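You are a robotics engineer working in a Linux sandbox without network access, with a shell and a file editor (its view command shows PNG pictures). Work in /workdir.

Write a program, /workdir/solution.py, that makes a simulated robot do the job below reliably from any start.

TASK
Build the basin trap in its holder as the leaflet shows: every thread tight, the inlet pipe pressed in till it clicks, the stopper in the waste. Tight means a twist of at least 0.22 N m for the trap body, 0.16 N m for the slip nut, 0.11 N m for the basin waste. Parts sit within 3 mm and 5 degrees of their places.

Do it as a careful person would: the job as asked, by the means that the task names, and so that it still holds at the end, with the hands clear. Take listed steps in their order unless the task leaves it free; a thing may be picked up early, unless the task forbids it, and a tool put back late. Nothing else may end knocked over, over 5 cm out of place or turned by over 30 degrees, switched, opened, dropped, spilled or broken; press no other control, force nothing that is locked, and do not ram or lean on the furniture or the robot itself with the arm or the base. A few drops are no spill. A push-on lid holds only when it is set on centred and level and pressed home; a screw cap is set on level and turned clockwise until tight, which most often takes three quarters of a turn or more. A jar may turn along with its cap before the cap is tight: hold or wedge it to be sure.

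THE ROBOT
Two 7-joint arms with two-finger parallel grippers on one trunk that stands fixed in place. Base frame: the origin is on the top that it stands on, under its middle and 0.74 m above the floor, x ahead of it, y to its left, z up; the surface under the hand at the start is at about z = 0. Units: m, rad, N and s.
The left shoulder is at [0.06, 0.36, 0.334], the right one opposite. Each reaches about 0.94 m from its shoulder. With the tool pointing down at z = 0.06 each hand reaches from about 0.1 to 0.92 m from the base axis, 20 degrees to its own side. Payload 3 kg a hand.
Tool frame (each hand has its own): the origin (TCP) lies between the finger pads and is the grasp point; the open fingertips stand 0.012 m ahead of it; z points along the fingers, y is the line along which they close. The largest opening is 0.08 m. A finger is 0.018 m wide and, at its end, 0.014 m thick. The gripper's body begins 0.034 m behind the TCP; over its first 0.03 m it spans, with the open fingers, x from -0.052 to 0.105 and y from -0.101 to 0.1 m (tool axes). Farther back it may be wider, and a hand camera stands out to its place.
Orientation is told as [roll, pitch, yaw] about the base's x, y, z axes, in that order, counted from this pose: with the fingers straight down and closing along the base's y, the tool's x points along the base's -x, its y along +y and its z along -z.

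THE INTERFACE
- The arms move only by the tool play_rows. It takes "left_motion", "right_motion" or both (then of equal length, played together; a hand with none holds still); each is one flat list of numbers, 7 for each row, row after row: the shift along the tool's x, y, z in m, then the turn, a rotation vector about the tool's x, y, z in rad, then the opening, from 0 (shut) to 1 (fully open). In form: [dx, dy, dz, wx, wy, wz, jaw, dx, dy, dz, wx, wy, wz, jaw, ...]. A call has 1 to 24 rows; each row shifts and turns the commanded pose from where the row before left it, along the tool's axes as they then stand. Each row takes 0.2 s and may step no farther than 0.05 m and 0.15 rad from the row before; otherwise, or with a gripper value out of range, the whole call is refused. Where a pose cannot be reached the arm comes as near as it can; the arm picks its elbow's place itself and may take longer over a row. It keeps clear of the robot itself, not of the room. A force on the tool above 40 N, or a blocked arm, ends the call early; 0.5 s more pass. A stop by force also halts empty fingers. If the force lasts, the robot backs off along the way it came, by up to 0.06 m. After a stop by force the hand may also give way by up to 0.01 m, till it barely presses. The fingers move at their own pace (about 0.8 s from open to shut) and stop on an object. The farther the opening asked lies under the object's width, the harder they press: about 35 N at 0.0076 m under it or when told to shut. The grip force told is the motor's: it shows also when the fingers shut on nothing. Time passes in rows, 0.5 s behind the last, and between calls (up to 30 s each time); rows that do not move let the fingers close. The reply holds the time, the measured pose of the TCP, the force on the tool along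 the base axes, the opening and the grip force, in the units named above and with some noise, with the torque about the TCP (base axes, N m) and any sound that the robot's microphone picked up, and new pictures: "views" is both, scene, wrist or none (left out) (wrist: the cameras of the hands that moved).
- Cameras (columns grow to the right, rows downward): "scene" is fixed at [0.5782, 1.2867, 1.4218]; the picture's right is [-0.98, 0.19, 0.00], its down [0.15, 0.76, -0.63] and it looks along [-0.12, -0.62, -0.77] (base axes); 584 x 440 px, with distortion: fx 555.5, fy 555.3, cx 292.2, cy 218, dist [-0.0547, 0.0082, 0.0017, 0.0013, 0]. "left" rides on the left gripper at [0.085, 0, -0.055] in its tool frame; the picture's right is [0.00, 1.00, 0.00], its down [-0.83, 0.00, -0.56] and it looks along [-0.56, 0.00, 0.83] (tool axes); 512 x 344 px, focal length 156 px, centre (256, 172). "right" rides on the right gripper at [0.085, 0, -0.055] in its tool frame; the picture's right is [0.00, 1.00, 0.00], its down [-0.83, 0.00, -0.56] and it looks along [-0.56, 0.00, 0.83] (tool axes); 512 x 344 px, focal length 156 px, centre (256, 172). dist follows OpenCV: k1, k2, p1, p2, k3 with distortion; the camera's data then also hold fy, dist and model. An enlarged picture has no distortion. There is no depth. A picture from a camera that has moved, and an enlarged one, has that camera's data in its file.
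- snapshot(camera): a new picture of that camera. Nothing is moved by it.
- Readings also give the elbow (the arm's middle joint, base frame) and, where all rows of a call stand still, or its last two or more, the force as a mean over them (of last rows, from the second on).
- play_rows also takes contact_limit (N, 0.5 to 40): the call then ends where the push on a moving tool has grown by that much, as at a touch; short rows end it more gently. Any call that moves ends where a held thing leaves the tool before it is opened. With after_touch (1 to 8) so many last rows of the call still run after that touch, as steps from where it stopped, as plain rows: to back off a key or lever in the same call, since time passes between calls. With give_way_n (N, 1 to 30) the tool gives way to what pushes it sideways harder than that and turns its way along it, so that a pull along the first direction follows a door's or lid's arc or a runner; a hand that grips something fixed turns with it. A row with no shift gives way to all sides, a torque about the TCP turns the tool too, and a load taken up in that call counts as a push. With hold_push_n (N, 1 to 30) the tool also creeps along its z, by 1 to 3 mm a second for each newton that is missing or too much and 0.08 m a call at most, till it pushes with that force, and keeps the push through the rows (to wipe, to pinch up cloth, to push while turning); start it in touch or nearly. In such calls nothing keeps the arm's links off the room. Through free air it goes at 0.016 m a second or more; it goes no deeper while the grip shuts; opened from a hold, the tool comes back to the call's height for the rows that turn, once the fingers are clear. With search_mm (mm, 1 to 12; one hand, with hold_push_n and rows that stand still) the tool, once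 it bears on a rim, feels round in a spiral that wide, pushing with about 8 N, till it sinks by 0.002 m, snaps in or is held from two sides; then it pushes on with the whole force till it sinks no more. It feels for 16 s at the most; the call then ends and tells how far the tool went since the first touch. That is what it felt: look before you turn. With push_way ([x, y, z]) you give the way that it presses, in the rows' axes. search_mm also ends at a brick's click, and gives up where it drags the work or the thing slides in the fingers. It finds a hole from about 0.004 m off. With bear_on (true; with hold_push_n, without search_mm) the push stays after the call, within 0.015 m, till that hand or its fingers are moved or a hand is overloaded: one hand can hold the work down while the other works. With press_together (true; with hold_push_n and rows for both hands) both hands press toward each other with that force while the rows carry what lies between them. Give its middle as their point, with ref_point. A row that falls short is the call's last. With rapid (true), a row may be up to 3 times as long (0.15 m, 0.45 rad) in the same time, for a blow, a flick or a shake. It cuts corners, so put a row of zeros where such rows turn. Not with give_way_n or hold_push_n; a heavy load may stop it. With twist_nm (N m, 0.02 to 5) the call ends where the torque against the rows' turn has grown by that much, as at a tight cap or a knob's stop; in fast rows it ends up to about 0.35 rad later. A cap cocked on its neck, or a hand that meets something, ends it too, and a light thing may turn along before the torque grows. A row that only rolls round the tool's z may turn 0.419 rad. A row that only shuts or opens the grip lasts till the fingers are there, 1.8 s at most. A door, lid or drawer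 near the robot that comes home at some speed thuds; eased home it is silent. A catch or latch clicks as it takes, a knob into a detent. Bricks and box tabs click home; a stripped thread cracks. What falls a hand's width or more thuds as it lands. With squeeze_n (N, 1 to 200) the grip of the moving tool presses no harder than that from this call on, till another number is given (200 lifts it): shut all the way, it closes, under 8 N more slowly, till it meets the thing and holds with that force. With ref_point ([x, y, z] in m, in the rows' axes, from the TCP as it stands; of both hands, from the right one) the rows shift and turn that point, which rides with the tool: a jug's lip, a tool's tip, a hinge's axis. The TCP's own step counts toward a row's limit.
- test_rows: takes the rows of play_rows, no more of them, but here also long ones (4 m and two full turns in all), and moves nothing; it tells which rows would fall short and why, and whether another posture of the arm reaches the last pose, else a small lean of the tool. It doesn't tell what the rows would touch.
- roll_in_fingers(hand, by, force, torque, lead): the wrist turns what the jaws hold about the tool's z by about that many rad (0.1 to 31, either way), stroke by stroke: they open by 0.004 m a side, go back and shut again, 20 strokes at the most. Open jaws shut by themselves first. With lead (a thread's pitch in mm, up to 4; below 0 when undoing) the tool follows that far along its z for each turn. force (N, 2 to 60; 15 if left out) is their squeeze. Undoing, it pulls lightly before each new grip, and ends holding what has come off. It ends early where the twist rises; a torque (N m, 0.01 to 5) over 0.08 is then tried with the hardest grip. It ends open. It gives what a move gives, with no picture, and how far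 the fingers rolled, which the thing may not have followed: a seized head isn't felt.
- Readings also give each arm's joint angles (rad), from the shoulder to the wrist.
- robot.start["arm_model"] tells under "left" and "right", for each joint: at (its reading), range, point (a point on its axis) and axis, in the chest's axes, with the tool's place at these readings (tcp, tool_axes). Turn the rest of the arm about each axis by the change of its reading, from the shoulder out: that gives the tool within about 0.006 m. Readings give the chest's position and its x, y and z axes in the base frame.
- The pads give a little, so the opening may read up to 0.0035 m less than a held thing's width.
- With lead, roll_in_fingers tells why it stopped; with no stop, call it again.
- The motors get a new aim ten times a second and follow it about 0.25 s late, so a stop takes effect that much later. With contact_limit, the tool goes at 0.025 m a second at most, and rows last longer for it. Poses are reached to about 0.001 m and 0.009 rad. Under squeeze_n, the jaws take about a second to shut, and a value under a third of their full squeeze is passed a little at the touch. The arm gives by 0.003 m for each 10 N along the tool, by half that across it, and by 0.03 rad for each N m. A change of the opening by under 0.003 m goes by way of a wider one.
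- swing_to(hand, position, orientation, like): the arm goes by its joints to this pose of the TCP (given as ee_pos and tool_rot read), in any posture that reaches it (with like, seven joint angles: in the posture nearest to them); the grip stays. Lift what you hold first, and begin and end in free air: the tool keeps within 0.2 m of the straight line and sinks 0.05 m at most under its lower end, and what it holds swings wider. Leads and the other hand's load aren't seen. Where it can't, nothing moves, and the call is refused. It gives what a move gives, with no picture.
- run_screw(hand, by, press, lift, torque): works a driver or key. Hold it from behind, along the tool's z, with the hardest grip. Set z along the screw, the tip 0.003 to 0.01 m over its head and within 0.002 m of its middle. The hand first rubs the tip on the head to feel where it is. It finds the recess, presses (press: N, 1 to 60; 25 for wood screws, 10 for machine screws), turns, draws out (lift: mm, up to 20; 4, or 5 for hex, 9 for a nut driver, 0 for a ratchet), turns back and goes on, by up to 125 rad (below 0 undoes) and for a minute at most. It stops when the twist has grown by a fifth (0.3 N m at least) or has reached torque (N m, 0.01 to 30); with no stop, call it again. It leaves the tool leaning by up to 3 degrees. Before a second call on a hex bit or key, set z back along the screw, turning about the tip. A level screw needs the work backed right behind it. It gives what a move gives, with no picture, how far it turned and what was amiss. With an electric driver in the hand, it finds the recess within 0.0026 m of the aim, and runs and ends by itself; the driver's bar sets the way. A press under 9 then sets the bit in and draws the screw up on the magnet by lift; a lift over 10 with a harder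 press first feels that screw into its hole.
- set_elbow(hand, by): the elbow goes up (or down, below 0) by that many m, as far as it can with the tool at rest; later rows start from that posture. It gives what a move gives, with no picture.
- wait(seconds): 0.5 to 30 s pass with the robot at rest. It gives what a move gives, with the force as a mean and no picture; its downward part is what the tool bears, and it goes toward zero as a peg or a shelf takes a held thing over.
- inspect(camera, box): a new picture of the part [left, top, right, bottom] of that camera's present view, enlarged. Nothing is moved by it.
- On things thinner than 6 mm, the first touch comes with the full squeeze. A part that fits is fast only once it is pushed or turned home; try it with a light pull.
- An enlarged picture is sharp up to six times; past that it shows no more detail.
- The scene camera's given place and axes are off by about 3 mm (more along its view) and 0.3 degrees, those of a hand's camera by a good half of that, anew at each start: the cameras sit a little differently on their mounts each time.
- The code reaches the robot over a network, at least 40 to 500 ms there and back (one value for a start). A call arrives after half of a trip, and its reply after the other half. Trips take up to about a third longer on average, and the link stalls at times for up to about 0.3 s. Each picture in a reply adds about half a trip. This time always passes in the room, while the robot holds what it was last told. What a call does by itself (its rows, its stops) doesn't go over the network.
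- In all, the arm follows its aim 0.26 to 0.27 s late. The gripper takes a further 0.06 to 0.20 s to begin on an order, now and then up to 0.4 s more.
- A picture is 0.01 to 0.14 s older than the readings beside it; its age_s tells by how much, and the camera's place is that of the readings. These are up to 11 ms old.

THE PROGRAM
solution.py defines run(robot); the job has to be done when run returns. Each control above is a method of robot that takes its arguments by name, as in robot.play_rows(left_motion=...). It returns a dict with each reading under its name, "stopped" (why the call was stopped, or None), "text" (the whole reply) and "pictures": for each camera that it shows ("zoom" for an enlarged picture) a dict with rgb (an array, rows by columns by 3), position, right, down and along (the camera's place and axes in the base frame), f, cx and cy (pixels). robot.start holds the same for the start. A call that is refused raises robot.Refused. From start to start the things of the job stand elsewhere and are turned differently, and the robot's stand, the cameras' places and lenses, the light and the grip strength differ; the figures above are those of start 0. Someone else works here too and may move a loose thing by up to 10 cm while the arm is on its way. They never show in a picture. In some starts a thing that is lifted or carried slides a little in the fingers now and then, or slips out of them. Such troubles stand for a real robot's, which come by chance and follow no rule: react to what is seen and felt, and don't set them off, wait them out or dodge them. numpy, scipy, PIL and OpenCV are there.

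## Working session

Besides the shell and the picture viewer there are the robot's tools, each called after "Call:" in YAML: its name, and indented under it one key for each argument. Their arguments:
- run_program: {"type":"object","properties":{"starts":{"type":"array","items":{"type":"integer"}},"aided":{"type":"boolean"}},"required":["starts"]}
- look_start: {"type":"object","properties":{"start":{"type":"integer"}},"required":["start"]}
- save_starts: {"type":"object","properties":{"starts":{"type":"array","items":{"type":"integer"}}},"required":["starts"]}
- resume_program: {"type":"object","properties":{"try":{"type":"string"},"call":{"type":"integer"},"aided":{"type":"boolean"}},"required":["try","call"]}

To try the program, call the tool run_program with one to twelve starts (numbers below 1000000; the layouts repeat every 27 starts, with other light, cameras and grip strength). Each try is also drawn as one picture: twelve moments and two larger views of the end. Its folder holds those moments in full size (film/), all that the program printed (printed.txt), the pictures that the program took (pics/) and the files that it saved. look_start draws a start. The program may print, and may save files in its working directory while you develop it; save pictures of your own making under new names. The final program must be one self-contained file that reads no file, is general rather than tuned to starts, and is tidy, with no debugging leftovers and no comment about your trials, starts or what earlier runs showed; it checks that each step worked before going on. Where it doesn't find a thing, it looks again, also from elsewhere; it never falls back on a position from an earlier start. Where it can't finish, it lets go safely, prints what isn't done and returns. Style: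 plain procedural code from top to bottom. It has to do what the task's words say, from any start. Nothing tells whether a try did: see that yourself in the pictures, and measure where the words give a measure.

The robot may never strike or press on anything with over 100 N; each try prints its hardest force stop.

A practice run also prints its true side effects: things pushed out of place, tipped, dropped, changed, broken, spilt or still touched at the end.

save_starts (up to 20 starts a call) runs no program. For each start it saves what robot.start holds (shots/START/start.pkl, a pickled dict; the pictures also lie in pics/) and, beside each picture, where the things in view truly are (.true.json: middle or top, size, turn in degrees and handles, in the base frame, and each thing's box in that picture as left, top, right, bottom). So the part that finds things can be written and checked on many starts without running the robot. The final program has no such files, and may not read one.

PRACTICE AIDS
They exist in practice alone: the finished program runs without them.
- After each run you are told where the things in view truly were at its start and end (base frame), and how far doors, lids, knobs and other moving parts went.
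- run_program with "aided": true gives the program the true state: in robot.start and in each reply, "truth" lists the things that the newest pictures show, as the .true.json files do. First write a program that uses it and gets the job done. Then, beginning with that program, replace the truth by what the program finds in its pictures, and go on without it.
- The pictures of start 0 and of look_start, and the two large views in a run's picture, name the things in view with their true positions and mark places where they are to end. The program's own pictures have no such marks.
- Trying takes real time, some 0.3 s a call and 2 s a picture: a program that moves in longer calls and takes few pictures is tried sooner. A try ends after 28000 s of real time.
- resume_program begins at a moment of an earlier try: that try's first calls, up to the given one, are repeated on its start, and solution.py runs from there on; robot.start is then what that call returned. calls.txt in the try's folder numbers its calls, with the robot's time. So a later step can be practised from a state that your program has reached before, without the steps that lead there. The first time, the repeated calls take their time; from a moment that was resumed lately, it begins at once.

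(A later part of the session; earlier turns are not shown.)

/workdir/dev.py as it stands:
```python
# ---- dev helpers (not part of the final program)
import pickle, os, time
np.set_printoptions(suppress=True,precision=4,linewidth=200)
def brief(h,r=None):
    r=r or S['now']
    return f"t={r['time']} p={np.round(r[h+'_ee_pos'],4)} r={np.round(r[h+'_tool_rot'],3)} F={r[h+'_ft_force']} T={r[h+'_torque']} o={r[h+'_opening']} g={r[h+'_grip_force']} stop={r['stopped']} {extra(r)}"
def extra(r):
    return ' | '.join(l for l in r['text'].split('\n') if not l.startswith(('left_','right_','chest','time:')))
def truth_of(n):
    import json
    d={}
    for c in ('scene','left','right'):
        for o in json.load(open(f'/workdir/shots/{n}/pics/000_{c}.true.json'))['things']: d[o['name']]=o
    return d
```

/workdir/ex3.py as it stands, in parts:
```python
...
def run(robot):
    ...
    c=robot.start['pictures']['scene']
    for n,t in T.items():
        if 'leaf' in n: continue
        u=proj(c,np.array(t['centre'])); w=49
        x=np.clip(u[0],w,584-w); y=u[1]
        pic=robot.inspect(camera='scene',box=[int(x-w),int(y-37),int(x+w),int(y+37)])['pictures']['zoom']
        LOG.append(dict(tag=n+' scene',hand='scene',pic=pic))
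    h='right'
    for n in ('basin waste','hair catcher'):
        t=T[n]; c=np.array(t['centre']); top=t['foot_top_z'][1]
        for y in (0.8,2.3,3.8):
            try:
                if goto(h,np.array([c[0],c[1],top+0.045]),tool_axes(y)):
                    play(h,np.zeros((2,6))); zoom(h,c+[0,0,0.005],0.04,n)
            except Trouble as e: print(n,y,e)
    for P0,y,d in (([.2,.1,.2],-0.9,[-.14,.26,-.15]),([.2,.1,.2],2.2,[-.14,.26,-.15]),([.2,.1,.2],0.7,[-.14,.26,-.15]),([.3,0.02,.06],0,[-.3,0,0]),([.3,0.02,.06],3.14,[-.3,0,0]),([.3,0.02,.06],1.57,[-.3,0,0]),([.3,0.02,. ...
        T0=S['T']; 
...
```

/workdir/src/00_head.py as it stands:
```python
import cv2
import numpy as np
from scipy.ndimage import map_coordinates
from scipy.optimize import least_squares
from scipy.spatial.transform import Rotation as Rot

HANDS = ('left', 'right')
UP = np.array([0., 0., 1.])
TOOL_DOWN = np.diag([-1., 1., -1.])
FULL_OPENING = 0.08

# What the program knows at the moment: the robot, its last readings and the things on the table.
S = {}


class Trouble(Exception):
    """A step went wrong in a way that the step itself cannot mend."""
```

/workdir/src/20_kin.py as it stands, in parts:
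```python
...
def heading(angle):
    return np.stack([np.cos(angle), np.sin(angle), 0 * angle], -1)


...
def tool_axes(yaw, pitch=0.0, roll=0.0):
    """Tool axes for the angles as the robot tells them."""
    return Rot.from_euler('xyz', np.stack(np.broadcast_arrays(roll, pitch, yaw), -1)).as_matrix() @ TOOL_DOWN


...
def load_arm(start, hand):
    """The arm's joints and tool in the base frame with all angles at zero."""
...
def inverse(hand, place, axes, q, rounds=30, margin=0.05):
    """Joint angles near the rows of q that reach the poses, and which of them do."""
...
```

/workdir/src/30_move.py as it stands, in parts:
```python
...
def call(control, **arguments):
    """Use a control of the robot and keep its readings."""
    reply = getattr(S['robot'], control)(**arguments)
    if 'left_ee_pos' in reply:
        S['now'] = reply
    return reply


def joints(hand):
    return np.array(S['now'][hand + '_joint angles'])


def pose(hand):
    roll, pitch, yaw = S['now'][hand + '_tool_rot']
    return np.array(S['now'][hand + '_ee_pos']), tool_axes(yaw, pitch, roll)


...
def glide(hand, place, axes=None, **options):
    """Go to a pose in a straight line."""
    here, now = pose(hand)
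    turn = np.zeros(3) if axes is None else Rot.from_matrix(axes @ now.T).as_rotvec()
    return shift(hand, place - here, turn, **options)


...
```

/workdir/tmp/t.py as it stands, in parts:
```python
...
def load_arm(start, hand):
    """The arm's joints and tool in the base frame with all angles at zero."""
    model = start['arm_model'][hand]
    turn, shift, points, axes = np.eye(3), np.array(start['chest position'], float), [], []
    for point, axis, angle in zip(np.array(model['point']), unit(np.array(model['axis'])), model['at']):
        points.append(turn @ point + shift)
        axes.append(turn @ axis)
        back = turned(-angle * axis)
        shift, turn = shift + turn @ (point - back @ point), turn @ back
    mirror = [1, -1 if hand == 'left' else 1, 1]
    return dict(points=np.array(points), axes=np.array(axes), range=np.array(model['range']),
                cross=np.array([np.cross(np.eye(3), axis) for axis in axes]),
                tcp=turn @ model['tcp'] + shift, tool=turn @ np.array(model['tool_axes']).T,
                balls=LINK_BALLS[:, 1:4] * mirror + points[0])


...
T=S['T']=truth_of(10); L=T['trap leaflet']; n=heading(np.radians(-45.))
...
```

View /workdir/tmp/a.png

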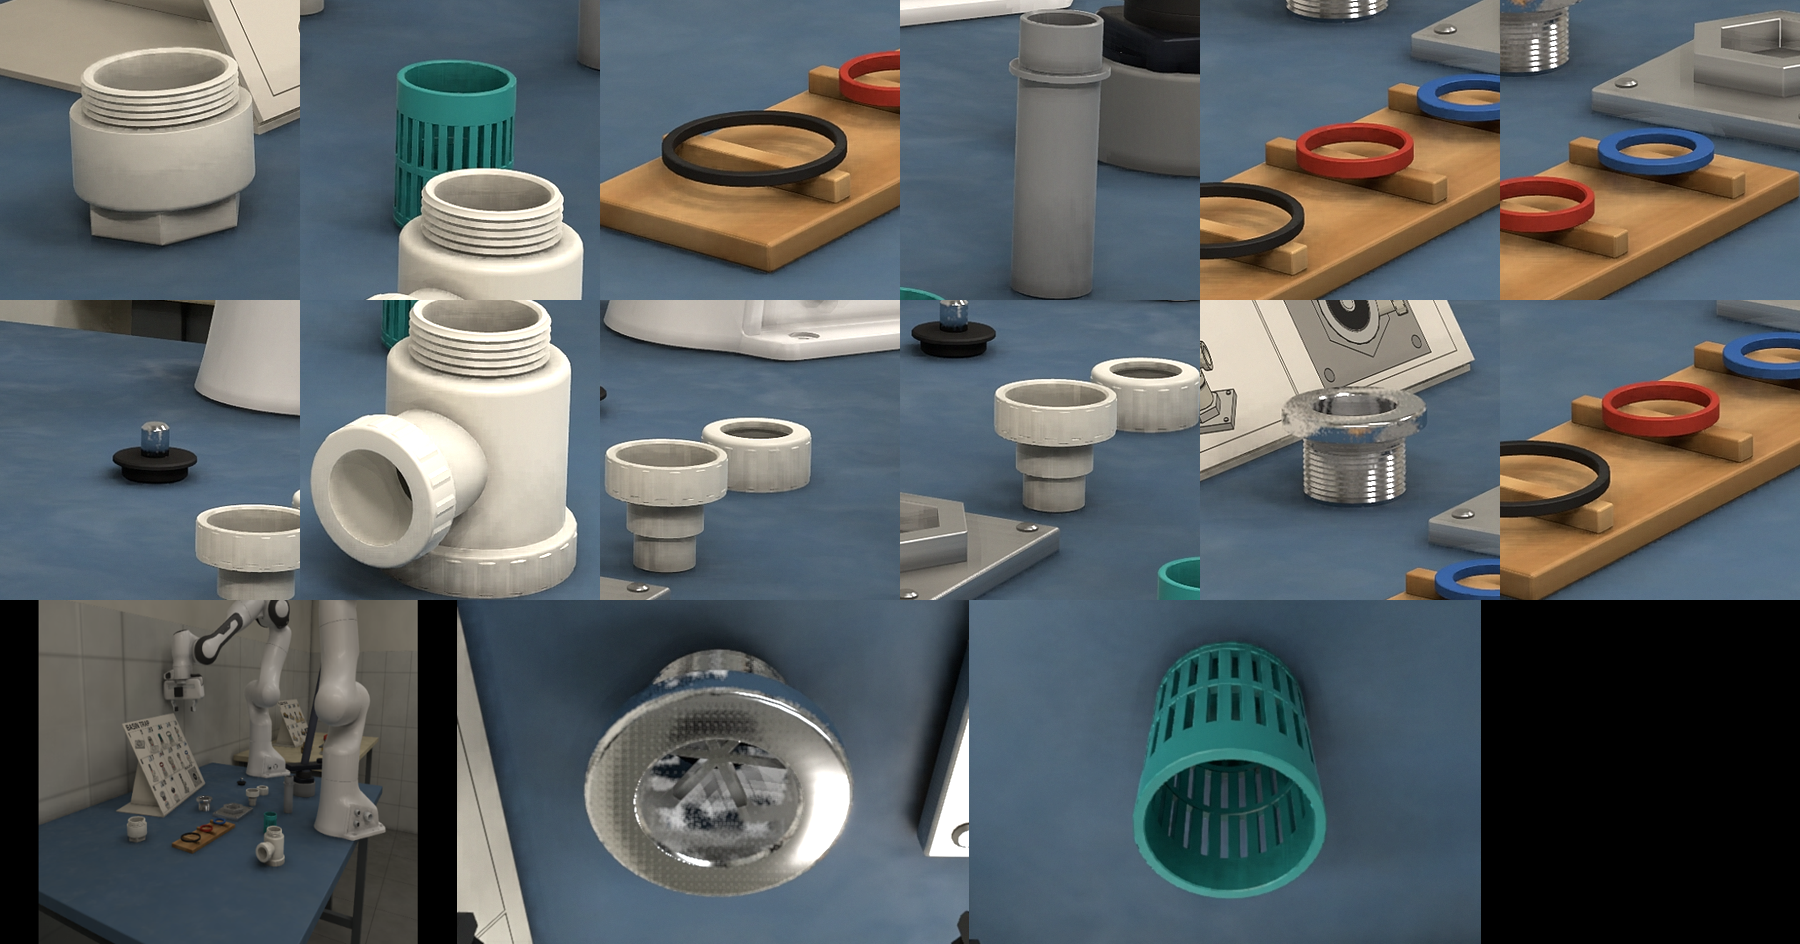

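```bash
cd /workdir
cat > tmp/geo.py <<'EOF'
import numpy as np, pickle, cv2
from scipy.ndimage import map_coordinates
from scipy.optimize import least_squares
from scipy.spatial.transform import Rotation as Rot
from PIL import Image, ImageDraw
np.set_printoptions(suppress=True,precision=2,linewidth=200)
def corr(l,e):
    c=l['pic']; A=np.array([c['right'],c['down'],c['along']]).T
    return dict(p=c['position']+A@e[:3]/1000,A=A@Rot.from_rotvec(e[3:]/1000).as_matrix(),f=c['f'],c=np.array([c['cx'],c['cy']])-0.5)
def proj(c,P):
    d=(P-c['p'])@c['A']; return d[...,:2]/d[...,2:]*c['f']+c['c']
def edges(l,u,n,k):
    if 'im' not in l: l['im']=cv2.GaussianBlur(np.sqrt(l['pic']['rgb'].astype('f4')+4),(0,0),0.9)
    s=np.arange(-k-1,k+1.01,0.5); pts=(u[:,None]+s[:,None]*n[:,None]).astype('f4'); t=np.stack([-n[:,1],n[:,0]],1)[:,None].astype('f4')
    pr=sum(cv2.remap(l['im'],(pts+a*t)[...,0],(pts+a*t)[...,1],cv2.INTER_LINEAR,borderMode=cv2.BORDER_REPLICATE) for a in (-1.5,0,1.5))/3
    g=np.linalg.norm(pr[:,2:]-pr[:,:-2],axis=2); s=s[1:-1]
    w=g*np.exp(-.5*(s/k)**2); pk=(g[:,1:-1]>=g[:,2:])&(g[:,1:-1]>=g[:,:-2]); i=np.argmax(w[:,1:-1]*pk,1)+1; r=np.arange(len(u))
    a,b,c=g[r,i-1],g[r,i],g[r,i+1]
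    off=s[i]+0.25*np.clip((a-c)/(a-2*b+c-1e-9),-1,1)
    H,W=l['im'].shape[:2]
    ok=(u[:,0]>3)&(u[:,1]>3)&(u[:,0]<W-4)&(u[:,1]<H-4)&pk[r,i-1]
    return off,np.where(ok,np.minimum(b/0.4,1)*(b>0.08),0)
EOF
cat > tmp/geo1.py <<'EOF'
from geo import *
L=pickle.load(open('/workdir/runs/005_start9/log.pkl','rb'))
pos={'trap cup':(.197,.065),'dip pipe':(.325,-.125),'slip nut':(.456,-.071),'inlet pipe':(.453,-.199),'trap body':(.481-.0135*.174,.302-.0135*.985),'neck seal':(.319,.246),'waste washer':(.33,.177),'cup seal':(.306,.32),'holder':(.345,.04)}
top={'trap cup':52,'dip pipe':110,'slip nut':24,'inlet pipe':48,'trap body':74,'neck seal':24,'waste washer':22,'cup seal':22,'holder':22}
out=[]
for n in pos:
    l=[l for l in L if l['tag']==n][0]; c=corr(l,np.zeros(6))
    k=0.07 if n=='holder' else 0.035
    x,y=np.meshgrid(np.linspace(-k,k,350),np.linspace(k,-k,350))
    u=proj(c,np.stack([x+pos[n][0],y+pos[n][1],0*x+top[n]/1000],-1)).astype('f4')
    im=Image.fromarray(np.clip(cv2.remap(l['pic']['rgb'],u[...,0],u[...,1],cv2.INTER_CUBIC)*1.4,0,255).astype('u1')); d=ImageDraw.Draw(im)
    for t in range(0,350,25): d.line([(t,172),(t,178)],fill=(255,255,0)); d.line([(172,t),(178,t)],fill=(255,255,0))
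    out.append(np.array(im))
out.append(0*out[0])
Image.fromarray(np.vstack([np.hstack(out[:5]),np.hstack(out[5:])])).save('a.png')
EOF
cd tmp; python3 geo1.py
```

```text
(no output)
```

View /workdir/tmp/a.png

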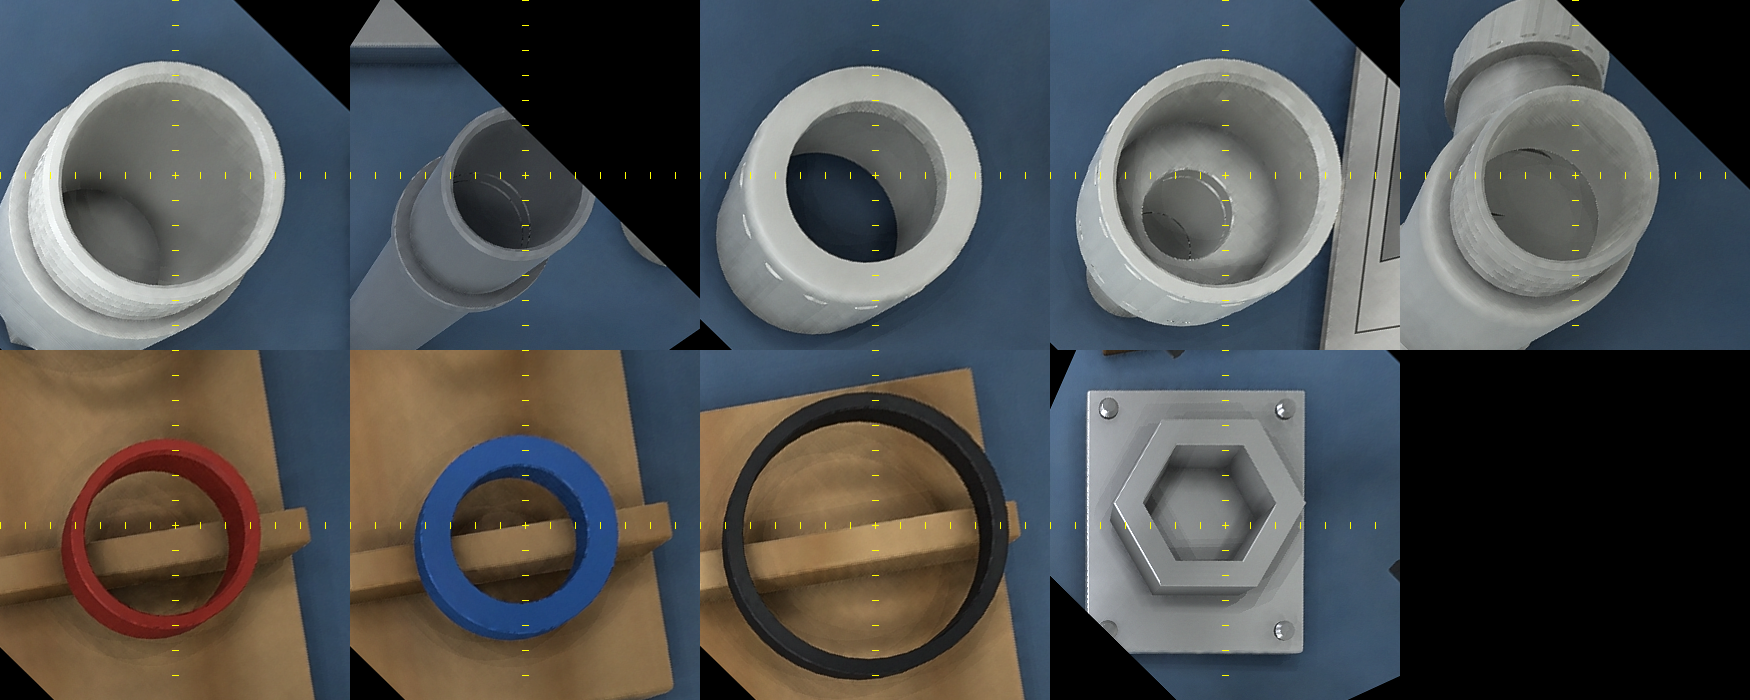

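```bash
cd /workdir; cat > tmp/geo2.py <<'EOF'
from geo import *
import sys
which=sys.argv[1]
PROF={
'trap cup':[(0,0),(22,0),(22,12),(29,12),(29,40),(23.5,40),(24.5,51),(23.5,52),(21,52),(20.3,51),(20.3,14),(0,14)],
'dip pipe':[(13,0),(16,0),(16,90),(19.5,90),(19.5,92),(16,92),(16,110),(13.7,110)],
'slip nut':[(20,0),(24,0),(24,22.5),(22.5,24),(16.3,24),(16.3,20),(20,20)],
'inlet pipe':[(10,0),(13,0),(13,15),(16,15),(16,30),(25,30),(25,47),(24,48),(21.5,48),(20.8,47),(20.8,33),(10,33)],
'trap body':[(25,0),(29.5,0),(29.5,12),(25.5,12),(25.5,60),(23.5,62),(18.5,62),(19.5,73),(18.5,74),(16.3,74),(16.3,60),(22,60)],
'neck seal':[(16.3,18),(19.5,18),(19.5,24),(16.3,24)],
'waste washer':[(14,18),(20.4,18),(20.4,22),(14,22)],
'cup seal':[(25,18),(28.8,18),(28.8,22),(25,22)],
'basin waste':[(17,0),(20.5,0),(20.5,29),(29,29),(29,35),(27,37),(17,37)],
'hair catcher':[(0,0),(20,0),(20,52),(17,52),(17,2),(0,2)],
}
USE={'trap cup':[3,4,7,8],'dip pipe':[1,4,6,7],'slip nut':[1,2,4,5],'inlet pipe':[1,5,7,8,11],'trap body':[1,8,9],'neck seal':[0,1,2,3],'waste washer':[0,1,2,3],'cup seal':[0,1,2,3],'basin waste':[1,3,4,6],'hair catcher':[1,2,3]}
if which=='9':
    L=pickle.load(open('/workdir/runs/005_start9/log.pkl','rb'))
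    pos={'trap cup':(197,65),'dip pipe':(325,-125),'slip nut':(456,-71),'inlet pipe':(453,-199),'trap body':(481-13.5*.174,302-13.5*.985),'neck seal':(319,246),'waste washer':(330,177),'cup seal':(306,320),'holder':(339.5,49.5)}
    e0=np.array([-2.5,0.5,0,0,0,0.])
else:
    L=pickle.load(open('/workdir/runs/006_start10/log.pkl','rb'))
    pos={'basin waste':(438,84),'hair catcher':(282,339)}; e0=np.zeros(6)
L=[l for l in L if l['tag'] in pos]
X={'e%d'%i:e0[i] for i in range(6)}; SIG={'e%d'%i:3 for i in range(6)}
for n,p in pos.items():
    X[n+' x'],X[n+' y']=p; SIG[n+' x']=SIG[n+' y']=3
    for i in USE.get(n,[]):
        X[f'{n} r{i}'],X[f'{n} z{i}']=PROF[n][i]; SIG[f'{n} r{i}']=1; SIG[f'{n} z{i}']=0.05 if PROF[n][i][1] in (0,18,max(z for r,z in PROF[n])) else 1.5
H=dict(yaw=90,ai=23.2,ao=33.2,zt=22,a=60,b=50,zp=10); X.update(H); SIG.update({k:2 for k in H})
keys=list(X); x0=np.array([X[k] for k in keys],float); sig=np.array([SIG[k] for k in keys])
A=np.linspace(0,2*np.pi,90,endpoint=False); C=np.stack([np.cos(A),np.sin(A),0*A],1); Tn=np.stack([-np.sin(A),np.cos(A),0*A],1)
def model(n,X):
    c=np.array([X[n+' x'],X[n+' y'],0])
    if n=='holder':
        P=[];T=[]; R=Rot.from_euler('z',X['yaw'],degrees=True).as_matrix()
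        polys=[[(a/np.cos(np.pi/6)*np.cos(t),a/np.cos(np.pi/6)*np.sin(t),X['zt']) for t in np.radians(np.arange(30,391,60))] for a in (X['ai'],X['ao'])]
        polys.append([(sx*X['a'],sy*X['b'],X['zp']) for sx,sy in ((1,1),(-1,1),(-1,-1),(1,-1),(1,1))])
        for po in polys:
            po=np.array(po)
            for a,b in zip(po[:-1],po[1:]):
                for s in np.linspace(.1,.9,14): P.append(R@(a+s*(b-a))+c); T.append(R@(b-a)/np.linalg.norm(b-a))
        return np.array(P)/1000,np.array(T)
    return np.vstack([c+C*X[f'{n} r{i}']+[0,0,X[f'{n} z{i}']] for i in USE[n]])/1000,np.tile(Tn,(len(USE[n]),1))
def visible(n,X,P,cp):
    if n=='holder': return np.ones(len(P),bool)
    pr=np.array(PROF[n],float)
    for i in USE[n]: pr[i]=X[f'{n} r{i}'],X[f'{n} z{i}']
    m=np.zeros((500,160),'u1'); cv2.fillPoly(m,[np.round(pr*4).astype('i4')],1); m=cv2.erode(m,np.ones((3,3),'u1'))
    d=cp-P; d/=np.linalg.norm(d,axis=1)[:,None]
    Q=(P[:,None]*1000+np.arange(1.5,120,0.5)[:,None]*d[:,None])-[X[n+' x'],X[n+' y'],0]
    return ~m[np.clip(Q[...,2]*4+.5,0,499).astype(int),np.clip(np.hypot(Q[...,0],Q[...,1])*4+.5,0,159).astype(int)].any(1)
x=x0.copy()
for it,k in enumerate((10,8,6,5,4,3,3,2.5,2.5,2,2)):
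    X=dict(zip(keys,x)); obs=[]
    for l in L:
        c=corr(l,x[:6]); P,T=model(l['tag'],X); u=proj(c,P); t=proj(c,P+T*1e-4)-u; t/=np.linalg.norm(t,axis=1)[:,None]; nn=np.stack([-t[:,1],t[:,0]],1)
        off,w=edges(l,u,nn,k); w=w*visible(l['tag'],X,P,c['p']); obs.append((u+nn*off[:,None],nn,w,u))
    def res(x):
        X=dict(zip(keys,x)); M={n:model(n,X)[0] for n in pos}
        return np.concatenate([((proj(corr(l,x[:6]),M[l['tag']])-o[0])*o[1]).sum(1)*o[2] for l,o in zip(L,obs)])
    s=sig.copy()
    if it<3: s[[i for i,kk in enumerate(keys) if kk.split(' ')[-1][0] in 'rz' and kk[-1].isdigit()]]=0.01
    r0=res(x); J=np.stack([(res(x+np.eye(len(x))[i]*1e-2)-r0)/1e-2 for i in range(len(x))],1); dx=0*x
    for _ in range(6):
        r=r0+J@dx; w=1/(1+(r/(k/4))**2)/9
        dx=np.linalg.solve(J.T@(J*w[:,None])+np.diag(1/s**2),-J.T@(w*r0)-(x-x0)/s**2)
    x=x+dx
print('rms',np.sqrt(np.mean(r[r!=0]**2)),'e',x[:6]); X=dict(zip(keys,x))
for n in pos:
    print(n,np.array([X[n+' x'],X[n+' y']]),[(i,round(float(X[f'{n} r{i}']),2),round(float(X[f'{n} z{i}']),2)) for i in USE.get(n,[])])
print({k:round(float(X[k]),2) for k in H})
out=[]
for n in pos:
    j=[j for j,l in enumerate(L) if l['tag']==n][1]; im=np.clip(L[j]['pic']['rgb']*1.4,0,255).astype('u1').copy()
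    for u,w in zip(obs[j][3],obs[j][2]):
        if w>0 and 0<u[0]<511 and 0<u[1]<343: im[int(u[1]+.5),int(u[0]+.5)]=(255,0,0) if w>.5 else (255,255,0)
    out.append(im[:,60:460])
while len(out)%3: out.append(0*out[0])
Image.fromarray(np.vstack([np.hstack(out[i:i+3]) for i in range(0,len(out),3)])).save(f'geo{which}.png')
EOF
cd tmp; python3 geo2.py 9; python3 geo2.py 10
```

```text
rms 0.8144923590829514 e [-0.33  2.28 -2.48  4.22 -2.1  -1.64]
trap cup [197.09  65.03] [(3, 28.95, 14.21), (4, 29.09, 40.29), (7, 25.04, 51.97), (8, 21.01, 51.96)]
dip pipe [ 326.1  -125.27] [(1, 15.76, 0.0), (4, 19.4, 91.85), (6, 16.05, 110.0), (7, 13.52, 109.98)]
slip nut [456.78 -70.65] [(1, 24.69, 0.0), (2, 24.72, 22.28), (4, 16.64, 23.97), (5, 16.81, 20.3)]
inlet pipe [ 453.93 -199.31] [(1, 12.54, 0.0), (5, 25.09, 32.47), (7, 25.09, 48.01), (8, 22.16, 48.02), (11, 10.44, 35.04)]
trap body [478.98 289.29] [(1, 29.55, 0.0), (8, 18.97, 74.03), (9, 16.71, 73.98)]
neck seal [319.15 245.49] [(0, 17.29, 18.01), (1, 19.27, 18.0), (2, 19.57, 24.01), (3, 16.51, 23.99)]
waste washer [330.53 176.46] [(0, 14.6, 18.0), (1, 20.03, 18.0), (2, 20.34, 22.01), (3, 14.08, 22.02)]
cup seal [306.65 319.6 ] [(0, 26.19, 18.01), (1, 28.84, 18.0), (2, 29.13, 22.0), (3, 25.76, 22.01)]
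holder [340.52  50.07] []
{'yaw': 89.92, 'ai': 23.69, 'ao': 34.2, 'zt': 22.46, 'a': 60.22, 'b': 49.97, 'zp': 9.47}
rms 0.8055143034493215 e [-0.53  0.99 -2.49  0.44 -0.01  0.08]
basin waste [437.34  83.65] [(1, 20.14, 0.0), (3, 29.27, 29.14), (4, 29.32, 35.92), (6, 18.02, 37.01)]
hair catcher [281.89 338.47] [(1, 19.86, 0.0), (2, 20.03, 52.0), (3, 17.73, 51.99)]
{'yaw': 90.0, 'ai': 23.2, 'ao': 33.2, 'zt': 22.0, 'a': 60.0, 'b': 50.0, 'zp': 10.0}
```

View /workdir/tmp/geo9.png

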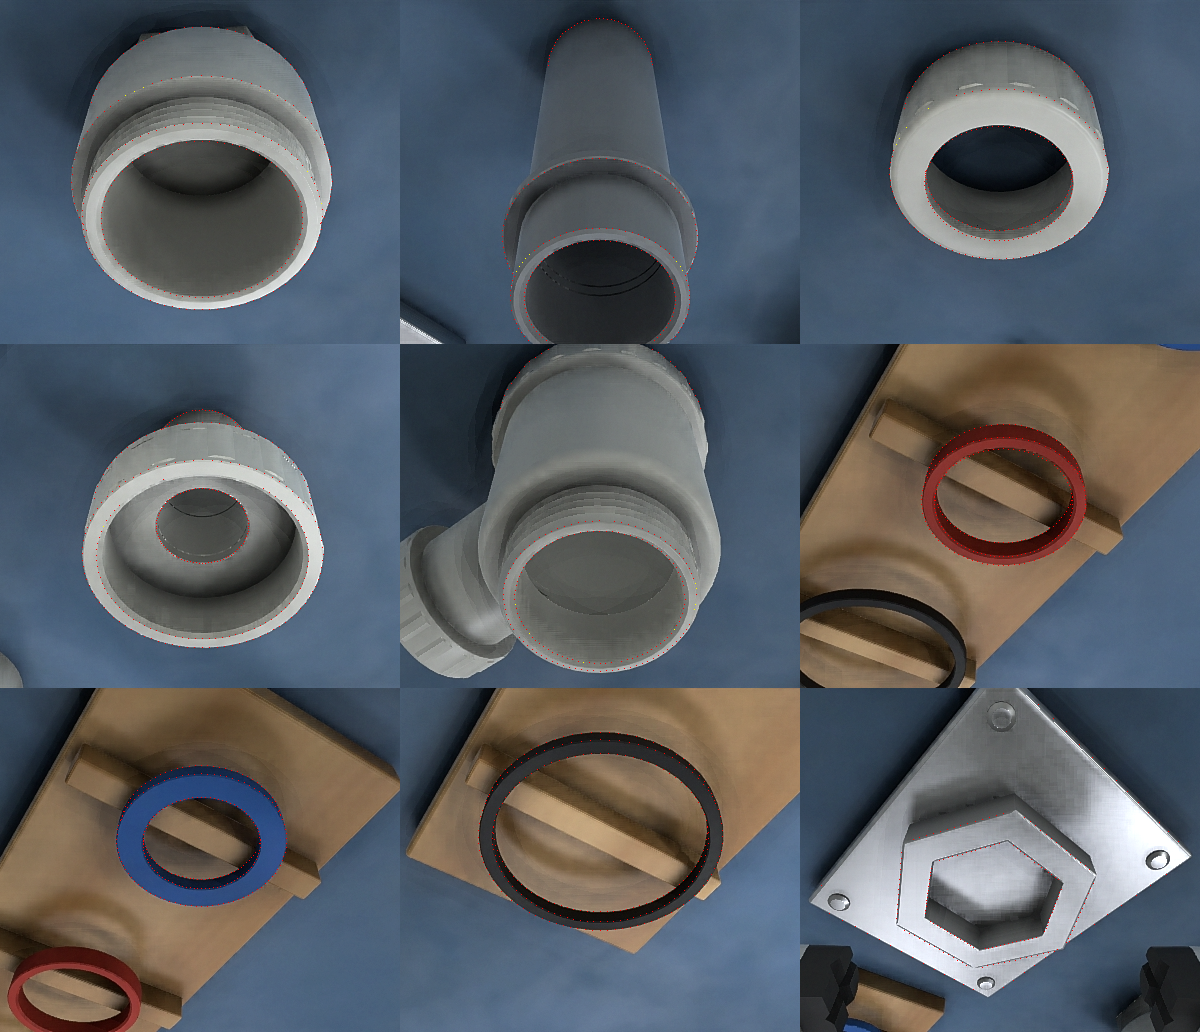

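```bash
cd /workdir
cat > ex4.py <<'EOF'
def obstacles(): return []
def run(robot):
    S.update(robot=robot,now=robot.start,arm={h:load_arm(robot.start,h) for h in HANDS},random=np.random.default_rng(0),load={h:() for h in HANDS},jaw={h:1. for h in HANDS},solids={})
    call('play_rows',**{h+'_motion':[0,0,(pose(h)[0][2]-0.44)/5,0,0,0,1.]*5 for h in HANDS})
    S['solids']={'all':np.array([[0,0,1,0.3]])}
    out=[]
    for h,P,y in (('left',[.42,.42,.45],-np.pi/2),('right',[.36,-.11,.45],np.pi/2)):
        q0=joints(h); p0,R0=pose(h)
        glide(h,np.array(P),tool_axes(y),stride=0.045); print(brief(h))
        for s in np.linspace(0,1,12): q0,ok=inverse(h,p0+s*(P-p0),tool_axes(y*s),q0)
        print(joints(h),q0[0])
    for h in HANDS:
        out.append((h,'wide',robot.snapshot(camera=h)['pictures'][h]))
        for box in ([86,0,266,121],[246,0,426,121],[86,105,266,226],[246,105,426,226]):
            out.append((h,'tile',robot.inspect(camera=h,box=box)['pictures']['zoom']))
    out.append(('scene','wide',robot.snapshot(camera='scene')['pictures']['scene']))
    pickle.dump((out,dict(S['now'])),open('survey.pkl','wb'))
EOF
cat src/00_head.py src/20_kin.py src/30_move.py dev.py ex4.py > solution.py
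```

```text
(no output)
```

Call:
run_program:
  starts: [0,1,6,12,15,17]

```text
start 0: the program ran to its end; ended at 14 s after 14 calls; force stops 0; side effects: none; picture: runs/007_start0/film.png
truly, at the start (base frame, m): trap cup middle [0.477, 0.272, 0.026], turned -36.0 degrees; hair catcher middle [0.583, 0.419, 0.026], turned -76.0 degrees; cup seal middle [0.449, 0.478, 0.02], turned -145.0 degrees; dip pipe middle [0.386, 0.016, 0.055], turned 174.0 degrees; neck seal middle [0.388, 0.435, 0.021], turned -145.0 degrees; waste washer middle [0.33, 0.395, 0.02], turned -145.0 degrees; trap body middle [0.677, 0.303, 0.037], turned -110.0 degrees; inlet pipe middle [0.059, 0.113, 0.024], turned 59.0 degrees; basin waste middle [0.064, -0.092, 0.019], turned -30.0 degrees; trap leaflet middle [0.528, -0.077, 0.133], turned -139.0 degrees; seal board middle [0.392, 0.438, 0.009], turned -145.0 degrees
truly, at the end (base frame, m): trap cup middle [0.477, 0.272, 0.026], turned -36.0 degrees; hair catcher middle [0.583, 0.419, 0.026], turned -76.0 degrees; cup seal middle [0.449, 0.478, 0.02], turned -145.0 degrees; dip pipe middle [0.386, 0.016, 0.055], turned 174.0 degrees; neck seal middle [0.388, 0.435, 0.021], turned -145.0 degrees; waste washer middle [0.33, 0.395, 0.02], turned -145.0 degrees; waste stopper middle [0.162, 0.171, 0.014], turned -67.0 degrees; trap body middle [0.677, 0.303, 0.037], turned -110.0 degrees; slip nut middle [0.242, 0.067, 0.012], turned 93.0 degrees; inlet pipe middle [0.059, 0.113, 0.024], turned 59.0 degrees; basin waste middle [0.064, -0.092, 0.019], turned -30.0 degrees; trap leaflet middle [0.528, -0.077, 0.133], turned -139.0 degrees; seal board middle [0.392, 0.438, 0.009], turned -145.0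 degrees
t=5.0 p=[0.4205 0.4221 0.4483] r=[-0.004  0.003 -1.576] F=[-0.5, 0.0, 0.1] T=[0.0, 0.01, -0.02] o=0.08 g=0.0 stop=None left joints allow a turn about the tool's z of: [2.967, -4.887]
[-0.133 -0.613 -0.028  2.354 -0.019  1.401 -1.728] [-0.1143 -0.6172 -0.0383  2.3546 -0.0227  1.4038 -1.7121]
t=8.3 p=[ 0.3591 -0.1093  0.4507] r=[-0.002 -0.003  1.573] F=[0.0, 0.9, -0.6] T=[0.02, -0.02, -0.01] o=0.0796 g=0.1 stop=None right joints allow a turn about the tool's z of: [3.665, -3.84]
[ 0.628 -0.538  0.054  2.295  0.03   1.382 -0.904] [ 0.623  -0.5354  0.0567  2.2933  0.0295  1.3829 -0.9047]

start 1: the program ran to its end; ended at 11 s after 14 calls; force stops 0; side effects: none; picture: runs/007_start1/film.png
truly, at the start (base frame, m): trap cup middle [0.253, -0.115, 0.026], turned -91.0 degrees; hair catcher middle [0.077, 0.16, 0.026], turned 68.0 degrees; cup seal middle [0.263, 0.233, 0.02], turned -95.0 degrees; dip pipe middle [0.406, -0.308, 0.055], turned -12.0 degrees; neck seal middle [0.256, 0.158, 0.021], turned -95.0 degrees; waste washer middle [0.25, 0.088, 0.02], turned -95.0 degrees; waste stopper middle [0.156, 0.08, 0.014], turned -79.0 degrees; trap body middle [0.37, 0.341, 0.037], turned 124.0 degrees; slip nut middle [0.483, 0.051, 0.012], turned 156.0 degrees; inlet pipe middle [0.493, -0.259, 0.024], turned 58.0 degrees; basin waste middle [0.1, -0.166, 0.019], turned -88.0 degrees; trap leaflet middle [0.675, -0.088, 0.133], turned -83.0 degrees; seal board middle [0.257, 0.163, 0.009], turned -95.0 degrees
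truly, at the end (base frame, m): trap cup middle [0.253, -0.115, 0.026], turned -91.0 degrees; hair catcher middle [0.077, 0.16, 0.026], turned 68.0 degrees; cup seal middle [0.263, 0.233, 0.02], turned -95.0 degrees; dip pipe middle [0.406, -0.308, 0.055], turned -12.0 degrees; neck seal middle [0.256, 0.158, 0.021], turned -95.0 degrees; waste washer middle [0.25, 0.088, 0.02], turned -95.0 degrees; waste stopper middle [0.156, 0.08, 0.014], turned -79.0 degrees; trap body middle [0.37, 0.341, 0.037], turned 124.0 degrees; slip nut middle [0.483, 0.051, 0.012], turned 156.0 degrees; inlet pipe middle [0.493, -0.259, 0.024], turned 58.0 degrees; basin waste middle [0.1, -0.166, 0.019], turned -88.0 degrees
t=4.8 p=[0.4236 0.421  0.4497] r=[-0.004  0.002 -1.572] F=[0.6, 0.0, -0.1] T=[-0.02, 0.01, -0.03] o=0.0798 g=0.0 stop=None left joints allow a turn about the tool's z of: [2.967, -4.887]
[ 0.243 -0.639 -0.309  2.34  -0.187  1.422 -1.553] [ 0.244  -0.6538 -0.3094  2.35   -0.1882  1.4245 -1.5476]
t=7.9 p=[ 0.3572 -0.1103  0.4521] r=[-0.004  0.     1.569] F=[0.1, -0.1, 0.2] T=[0.02, -0.02, -0.04] o=0.0798 g=0.1 stop=None right joints allow a turn about the tool's z of: [3.665, -3.84]
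[ 0.609 -0.546  0.072  2.297  0.035  1.386 -0.906] [ 0.6066 -0.5365  0.0692  2.2952  0.036   1.3821 -0.911 ]

start 6: the program ran to its end; ended at 10 s after 14 calls; force stops 0; side effects: none; picture: runs/007_start6/film.png
truly, at the start (base frame, m): trap cup middle [0.455, 0.194, 0.026], turned 44.0 degrees; hair catcher middle [0.086, 0.241, 0.026], turned -72.0 degrees; cup seal middle [0.317, 0.426, 0.02], turned -105.0 degrees; dip pipe middle [0.289, -0.094, 0.055], turned 32.0 degrees; neck seal middle [0.299, 0.354, 0.021], turned -105.0 degrees; waste washer middle [0.281, 0.286, 0.02], turned -105.0 degrees; waste stopper middle [0.34, 0.03, 0.014], turned 95.0 degrees; trap body middle [0.431, 0.561, 0.037], turned 75.0 degrees; slip nut middle [0.185, 0.174, 0.012], turned -122.0 degrees; inlet pipe middle [0.473, 0.009, 0.024], turned 90.0 degrees; basin waste middle [0.107, 0.078, 0.019], turned -122.0 degrees; seal board middle [0.3, 0.358, 0.009], turned -105.0 degrees; trap leaflet middle [0.651, 0.222, 0.133], turned -81.0 degrees
truly, at the end (base frame, m): trap cup middle [0.455, 0.194, 0.026], turned 44.0 degrees; hair catcher middle [0.086, 0.241, 0.026], turned -72.0 degrees; cup seal middle [0.317, 0.426, 0.02], turned -105.0 degrees; dip pipe middle [0.289, -0.094, 0.055], turned 32.0 degrees; neck seal middle [0.299, 0.354, 0.021], turned -105.0 degrees; waste washer middle [0.281, 0.286, 0.02], turned -105.0 degrees; waste stopper middle [0.34, 0.03, 0.014], turned 95.0 degrees; trap body middle [0.431, 0.561, 0.037], turned 75.0 degrees; slip nut middle [0.185, 0.174, 0.012], turned -122.0 degrees; inlet pipe middle [0.473, 0.009, 0.024], turned 90.0 degrees; basin waste middle [0.107, 0.078, 0.019], turned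 -122.0 degrees
t=4.7 p=[0.4208 0.4198 0.448 ] r=[-0.002  0.005 -1.569] F=[-0.4, 0.5, 0.3] T=[0.01, 0.01, 0.01] o=0.0801 g=0.1 stop=None left joints allow a turn about the tool's z of: [2.967, -4.887]
[-0.037 -0.618 -0.096  2.356 -0.061  1.401 -1.676] [-0.0292 -0.6211 -0.1038  2.3543 -0.0614  1.4062 -1.6739]
t=7.8 p=[ 0.362  -0.1114  0.4504] r=[-0.002  0.002  1.572] F=[0.1, -0.1, -0.2] T=[0.0, -0.01, 0.01] o=0.0801 g=0.0 stop=None right joints allow a turn about the tool's z of: [3.665, -3.84]
[ 0.478 -0.543  0.168  2.292  0.086  1.386 -0.967] [ 0.4785 -0.5449  0.1709  2.2935  0.0898  1.3873 -0.9622]

start 12: the program ran to its end; ended at 10 s after 14 calls; force stops 0; side effects: none; picture: runs/007_start12/film.png
truly, at the start (base frame, m): trap cup middle [0.599, 0.159, 0.026], turned 37.0 degrees; hair catcher middle [0.394, 0.096, 0.026], turned 41.0 degrees; cup seal middle [0.389, 0.411, 0.02], turned -104.0 degrees; dip pipe middle [0.061, -0.123, 0.055], turned -34.0 degrees; neck seal middle [0.371, 0.338, 0.021], turned -104.0 degrees; waste washer middle [0.354, 0.27, 0.02], turned -104.0 degrees; waste stopper middle [0.188, -0.001, 0.014], turned 65.0 degrees; trap body middle [0.458, 0.184, 0.037], turned 117.0 degrees; slip nut middle [0.169, 0.158, 0.012], turned -128.0 degrees; inlet pipe middle [0.18, -0.098, 0.024], turned -121.0 degrees; basin waste middle [0.272, -0.07, 0.019], turned 21.0 degrees; trap leaflet middle [0.49, -0.166, 0.133], turned -149.0 degrees; seal board middle [0.372, 0.343, 0.009], turned -104.0 degrees
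truly, at the end (base frame, m): trap cup middle [0.599, 0.159, 0.026], turned 37.0 degrees; hair catcher middle [0.394, 0.096, 0.026], turned 41.0 degrees; cup seal middle [0.389, 0.411, 0.02], turned -104.0 degrees; dip pipe middle [0.061, -0.123, 0.055], turned -34.0 degrees; neck seal middle [0.371, 0.338, 0.021], turned -104.0 degrees; waste washer middle [0.354, 0.27, 0.02], turned -104.0 degrees; waste stopper middle [0.188, -0.001, 0.014], turned 65.0 degrees; trap body middle [0.458, 0.184, 0.037], turned 117.0 degrees; slip nut middle [0.169, 0.158, 0.012], turned -128.0 degrees; inlet pipe middle [0.18, -0.098, 0.024], turned -121.0 degrees; basin waste middle [0.272, -0.07, 0.019], turned 21.0 degrees; trap leaflet middle [0.49, -0.166, 0.133], turned -149.0 degrees
t=4.7 p=[0.4206 0.4184 0.4491] r=[ 0.004  0.004 -1.572] F=[0.6, 0.1, 0.8] T=[-0.01, 0.04, 0.04] o=0.0799 g=0.1 stop=None left joints allow a turn about the tool's z of: [2.967, -4.887]
[ 0.042 -0.627 -0.154  2.358 -0.094  1.401 -1.639] [ 0.0225 -0.6243 -0.1435  2.3537 -0.085   1.4079 -1.6506]
t=7.8 p=[ 0.3612 -0.1093  0.4499] r=[-0.003 -0.004  1.571] F=[0.0, -0.3, -0.6] T=[-0.03, 0.01, 0.02] o=0.0797 g=0.1 stop=None right joints allow a turn about the tool's z of: [3.665, -3.84]
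[ 0.674 -0.534  0.016  2.295  0.01   1.375 -0.885] [ 0.6787 -0.5351  0.0127  2.2945  0.0066  1.3822 -0.8824]

start 15: the program ran to its end; ended at 9 s after 14 calls; force stops 0; side effects: none; picture: runs/007_start15/film.png
truly, at the start (base frame, m): trap cup middle [0.464, 0.11, 0.026], turned -89.0 degrees; hair catcher middle [0.4, 0.506, 0.026], turned -39.0 degrees; cup seal middle [0.13, 0.235, 0.02], turned -77.0 degrees; dip pipe middle [0.359, -0.123, 0.055], turned -38.0 degrees; neck seal middle [0.148, 0.162, 0.021], turned -77.0 degrees; waste washer middle [0.164, 0.094, 0.02], turned -77.0 degrees; waste stopper middle [0.449, -0.015, 0.014], turned -116.0 degrees; trap body middle [0.516, 0.339, 0.037], turned 43.0 degrees; slip nut middle [0.264, 0.178, 0.012], turned 21.0 degrees; inlet pipe middle [0.275, 0.026, 0.024], turned 88.0 degrees; basin waste middle [0.257, -0.07, 0.019], turned -151.0 degrees; trap leaflet middle [0.652, 0.023, 0.133], turned -101.0 degrees
truly, at the end (base frame, m): trap cup middle [0.464, 0.11, 0.026], turned -89.0 degrees; hair catcher middle [0.4, 0.506, 0.026], turned -39.0 degrees; cup seal middle [0.13, 0.235, 0.02], turned -77.0 degrees; dip pipe middle [0.359, -0.123, 0.055], turned -38.0 degrees; neck seal middle [0.148, 0.162, 0.021], turned -77.0 degrees; waste washer middle [0.164, 0.094, 0.02], turned -77.0 degrees; waste stopper middle [0.449, -0.015, 0.014], turned -116.0 degrees; trap body middle [0.516, 0.339, 0.037], turned 43.0 degrees; slip nut middle [0.264, 0.178, 0.012], turned 21.0 degrees; inlet pipe middle [0.275, 0.026, 0.024], turned 88.0 degrees; basin waste middle [0.257, -0.07, 0.019], turned -151.0 degrees
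t=4.6 p=[0.4191 0.4205 0.4517] r=[ 0.002 -0.004 -1.574] F=[-0.5, -1.1, -0.6] T=[0.01, 0.0, 0.01] o=0.0799 g=0.1 stop=None left joints allow a turn about the tool's z of: [2.967, -4.887]
[ 0.264 -0.661 -0.325  2.347 -0.195  1.431 -1.543] [ 0.2614 -0.6566 -0.3218  2.3493 -0.1964  1.4266 -1.5385]
t=7.8 p=[ 0.3596 -0.1107  0.45  ] r=[0.005 0.    1.571] F=[-0.1, 0.6, 1.0] T=[0.0, 0.03, 0.03] o=0.08 g=0.1 stop=None right joints allow a turn about the tool's z of: [3.665, -3.84]
[ 0.646 -0.536  0.037  2.293  0.023  1.386 -0.899] [ 0.6485 -0.5348  0.0356  2.2946  0.0187  1.3819 -0.8948]

start 17: the program ran to its end; ended at 9 s after 14 calls; force stops 0; side effects: none; picture: runs/007_start17/film.png
truly, at the start (base frame, m): trap cup middle [0.127, 0.187, 0.026], turned 57.0 degrees; hair catcher middle [0.491, 0.358, 0.026], turned -8.0 degrees; cup seal middle [0.342, 0.424, 0.02], turned -116.0 degrees; dip pipe middle [0.245, -0.057, 0.055], turned -107.0 degrees; neck seal middle [0.308, 0.357, 0.021], turned -116.0 degrees; waste washer middle [0.277, 0.294, 0.02], turned -116.0 degrees; waste stopper middle [0.185, 0.122, 0.014], turned -125.0 degrees; trap body middle [0.553, 0.286, 0.037], turned -161.0 degrees; slip nut middle [0.402, 0.197, 0.012], turned 70.0 degrees; inlet pipe middle [0.054, -0.228, 0.024], turned -133.0 degrees; basin waste middle [0.063, 0.092, 0.019], turned 28.0 degrees; trap leaflet middle [0.434, -0.218, 0.133], turned -149.0 degrees; seal board middle [0.311, 0.361, 0.009], turned -116.0 degrees
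truly, at the end (base frame, m): trap cup middle [0.127, 0.187, 0.026], turned 57.0 degrees; hair catcher middle [0.491, 0.358, 0.026], turned -8.0 degrees; cup seal middle [0.342, 0.424, 0.02], turned -116.0 degrees; dip pipe middle [0.245, -0.057, 0.055], turned -107.0 degrees; neck seal middle [0.308, 0.357, 0.021], turned -116.0 degrees; waste washer middle [0.277, 0.294, 0.02], turned -116.0 degrees; waste stopper middle [0.185, 0.122, 0.014], turned -125.0 degrees; trap body middle [0.553, 0.286, 0.037], turned -161.0 degrees; slip nut middle [0.402, 0.197, 0.012], turned 70.0 degrees; inlet pipe middle [0.054, -0.228, 0.024], turned -133.0 degrees; basin waste middle [0.063, 0.092, 0.019], turned 28.0 degrees; trap leaflet middle [0.434, -0.218, 0.133], turned -149.0 degrees
t=4.6 p=[0.4204 0.4194 0.4501] r=[ 0.003  0.003 -1.571] F=[0.3, -0.6, -0.7] T=[-0.02, -0.01, -0.03] o=0.08 g=0.3 stop=None left joints allow a turn about the tool's z of: [2.967, -4.887]
[ 0.113 -0.635 -0.211  2.354 -0.129  1.408 -1.606] [ 0.1037 -0.6318 -0.2049  2.3524 -0.1222  1.4123 -1.6133]
t=7.7 p=[ 0.3597 -0.1101  0.4503] r=[-0.005  0.     1.578] F=[0.1, -0.1, 0.1] T=[0.02, -0.01, -0.01] o=0.08 g=0.0 stop=None right joints allow a turn about the tool's z of: [3.665, -3.84]
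[ 0.661 -0.539  0.028  2.297  0.012  1.379 -0.894] [ 0.6613 -0.535   0.0265  2.2942  0.0139  1.3822 -0.8892]
```

```bash
cd /workdir; ls runs; cat runs/*_start17/printed.txt runs/*_start1/printed.txt| cut -c1-150; python3 - <<'EOF'
import pickle, numpy as np, glob
from PIL import Image
rows=[]
for s in (1,17):
    o,_=pickle.load(open(glob.glob(f'/workdir/runs/*_start{s}/survey.pkl')[0],'rb'))
    rows.append(np.hstack([o[i][2]['rgb'] for i in (0,5,6)]))
Image.fromarray(np.vstack(rows)).save('/workdir/tmp/a.png')
EOF
```

```text
002_start0
003_start6
004_start6
005_start9
006_start10
007_start0
007_start1
007_start12
007_start15
007_start17
007_start6
t=4.6 p=[0.4204 0.4194 0.4501] r=[ 0.003  0.003 -1.571] F=[0.3, -0.6, -0.7] T=[-0.02, -0.01, -0.03] o=0.08 g=0.3 stop=None left joints allow a turn ab
[ 0.113 -0.635 -0.211  2.354 -0.129  1.408 -1.606] [ 0.1037 -0.6318 -0.2049  2.3524 -0.1222  1.4123 -1.6133]
t=7.7 p=[ 0.3597 -0.1101  0.4503] r=[-0.005  0.     1.578] F=[0.1, -0.1, 0.1] T=[0.02, -0.01, -0.01] o=0.08 g=0.0 stop=None right joints allow a turn 
[ 0.661 -0.539  0.028  2.297  0.012  1.379 -0.894] [ 0.6613 -0.535   0.0265  2.2942  0.0139  1.3822 -0.8892]
t=4.8 p=[0.4236 0.421  0.4497] r=[-0.004  0.002 -1.572] F=[0.6, 0.0, -0.1] T=[-0.02, 0.01, -0.03] o=0.0798 g=0.0 stop=None left joints allow a turn ab
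[ 0.243 -0.639 -0.309  2.34  -0.187  1.422 -1.553] [ 0.244  -0.6538 -0.3094  2.35   -0.1882  1.4245 -1.5476]
t=7.9 p=[ 0.3572 -0.1103  0.4521] r=[-0.004  0.     1.569] F=[0.1, -0.1, 0.2] T=[0.02, -0.02, -0.04] o=0.0798 g=0.1 stop=None right joints allow a tur
[ 0.609 -0.546  0.072  2.297  0.035  1.386 -0.906] [ 0.6066 -0.5365  0.0692  2.2952  0.036   1.3821 -0.911 ]
```

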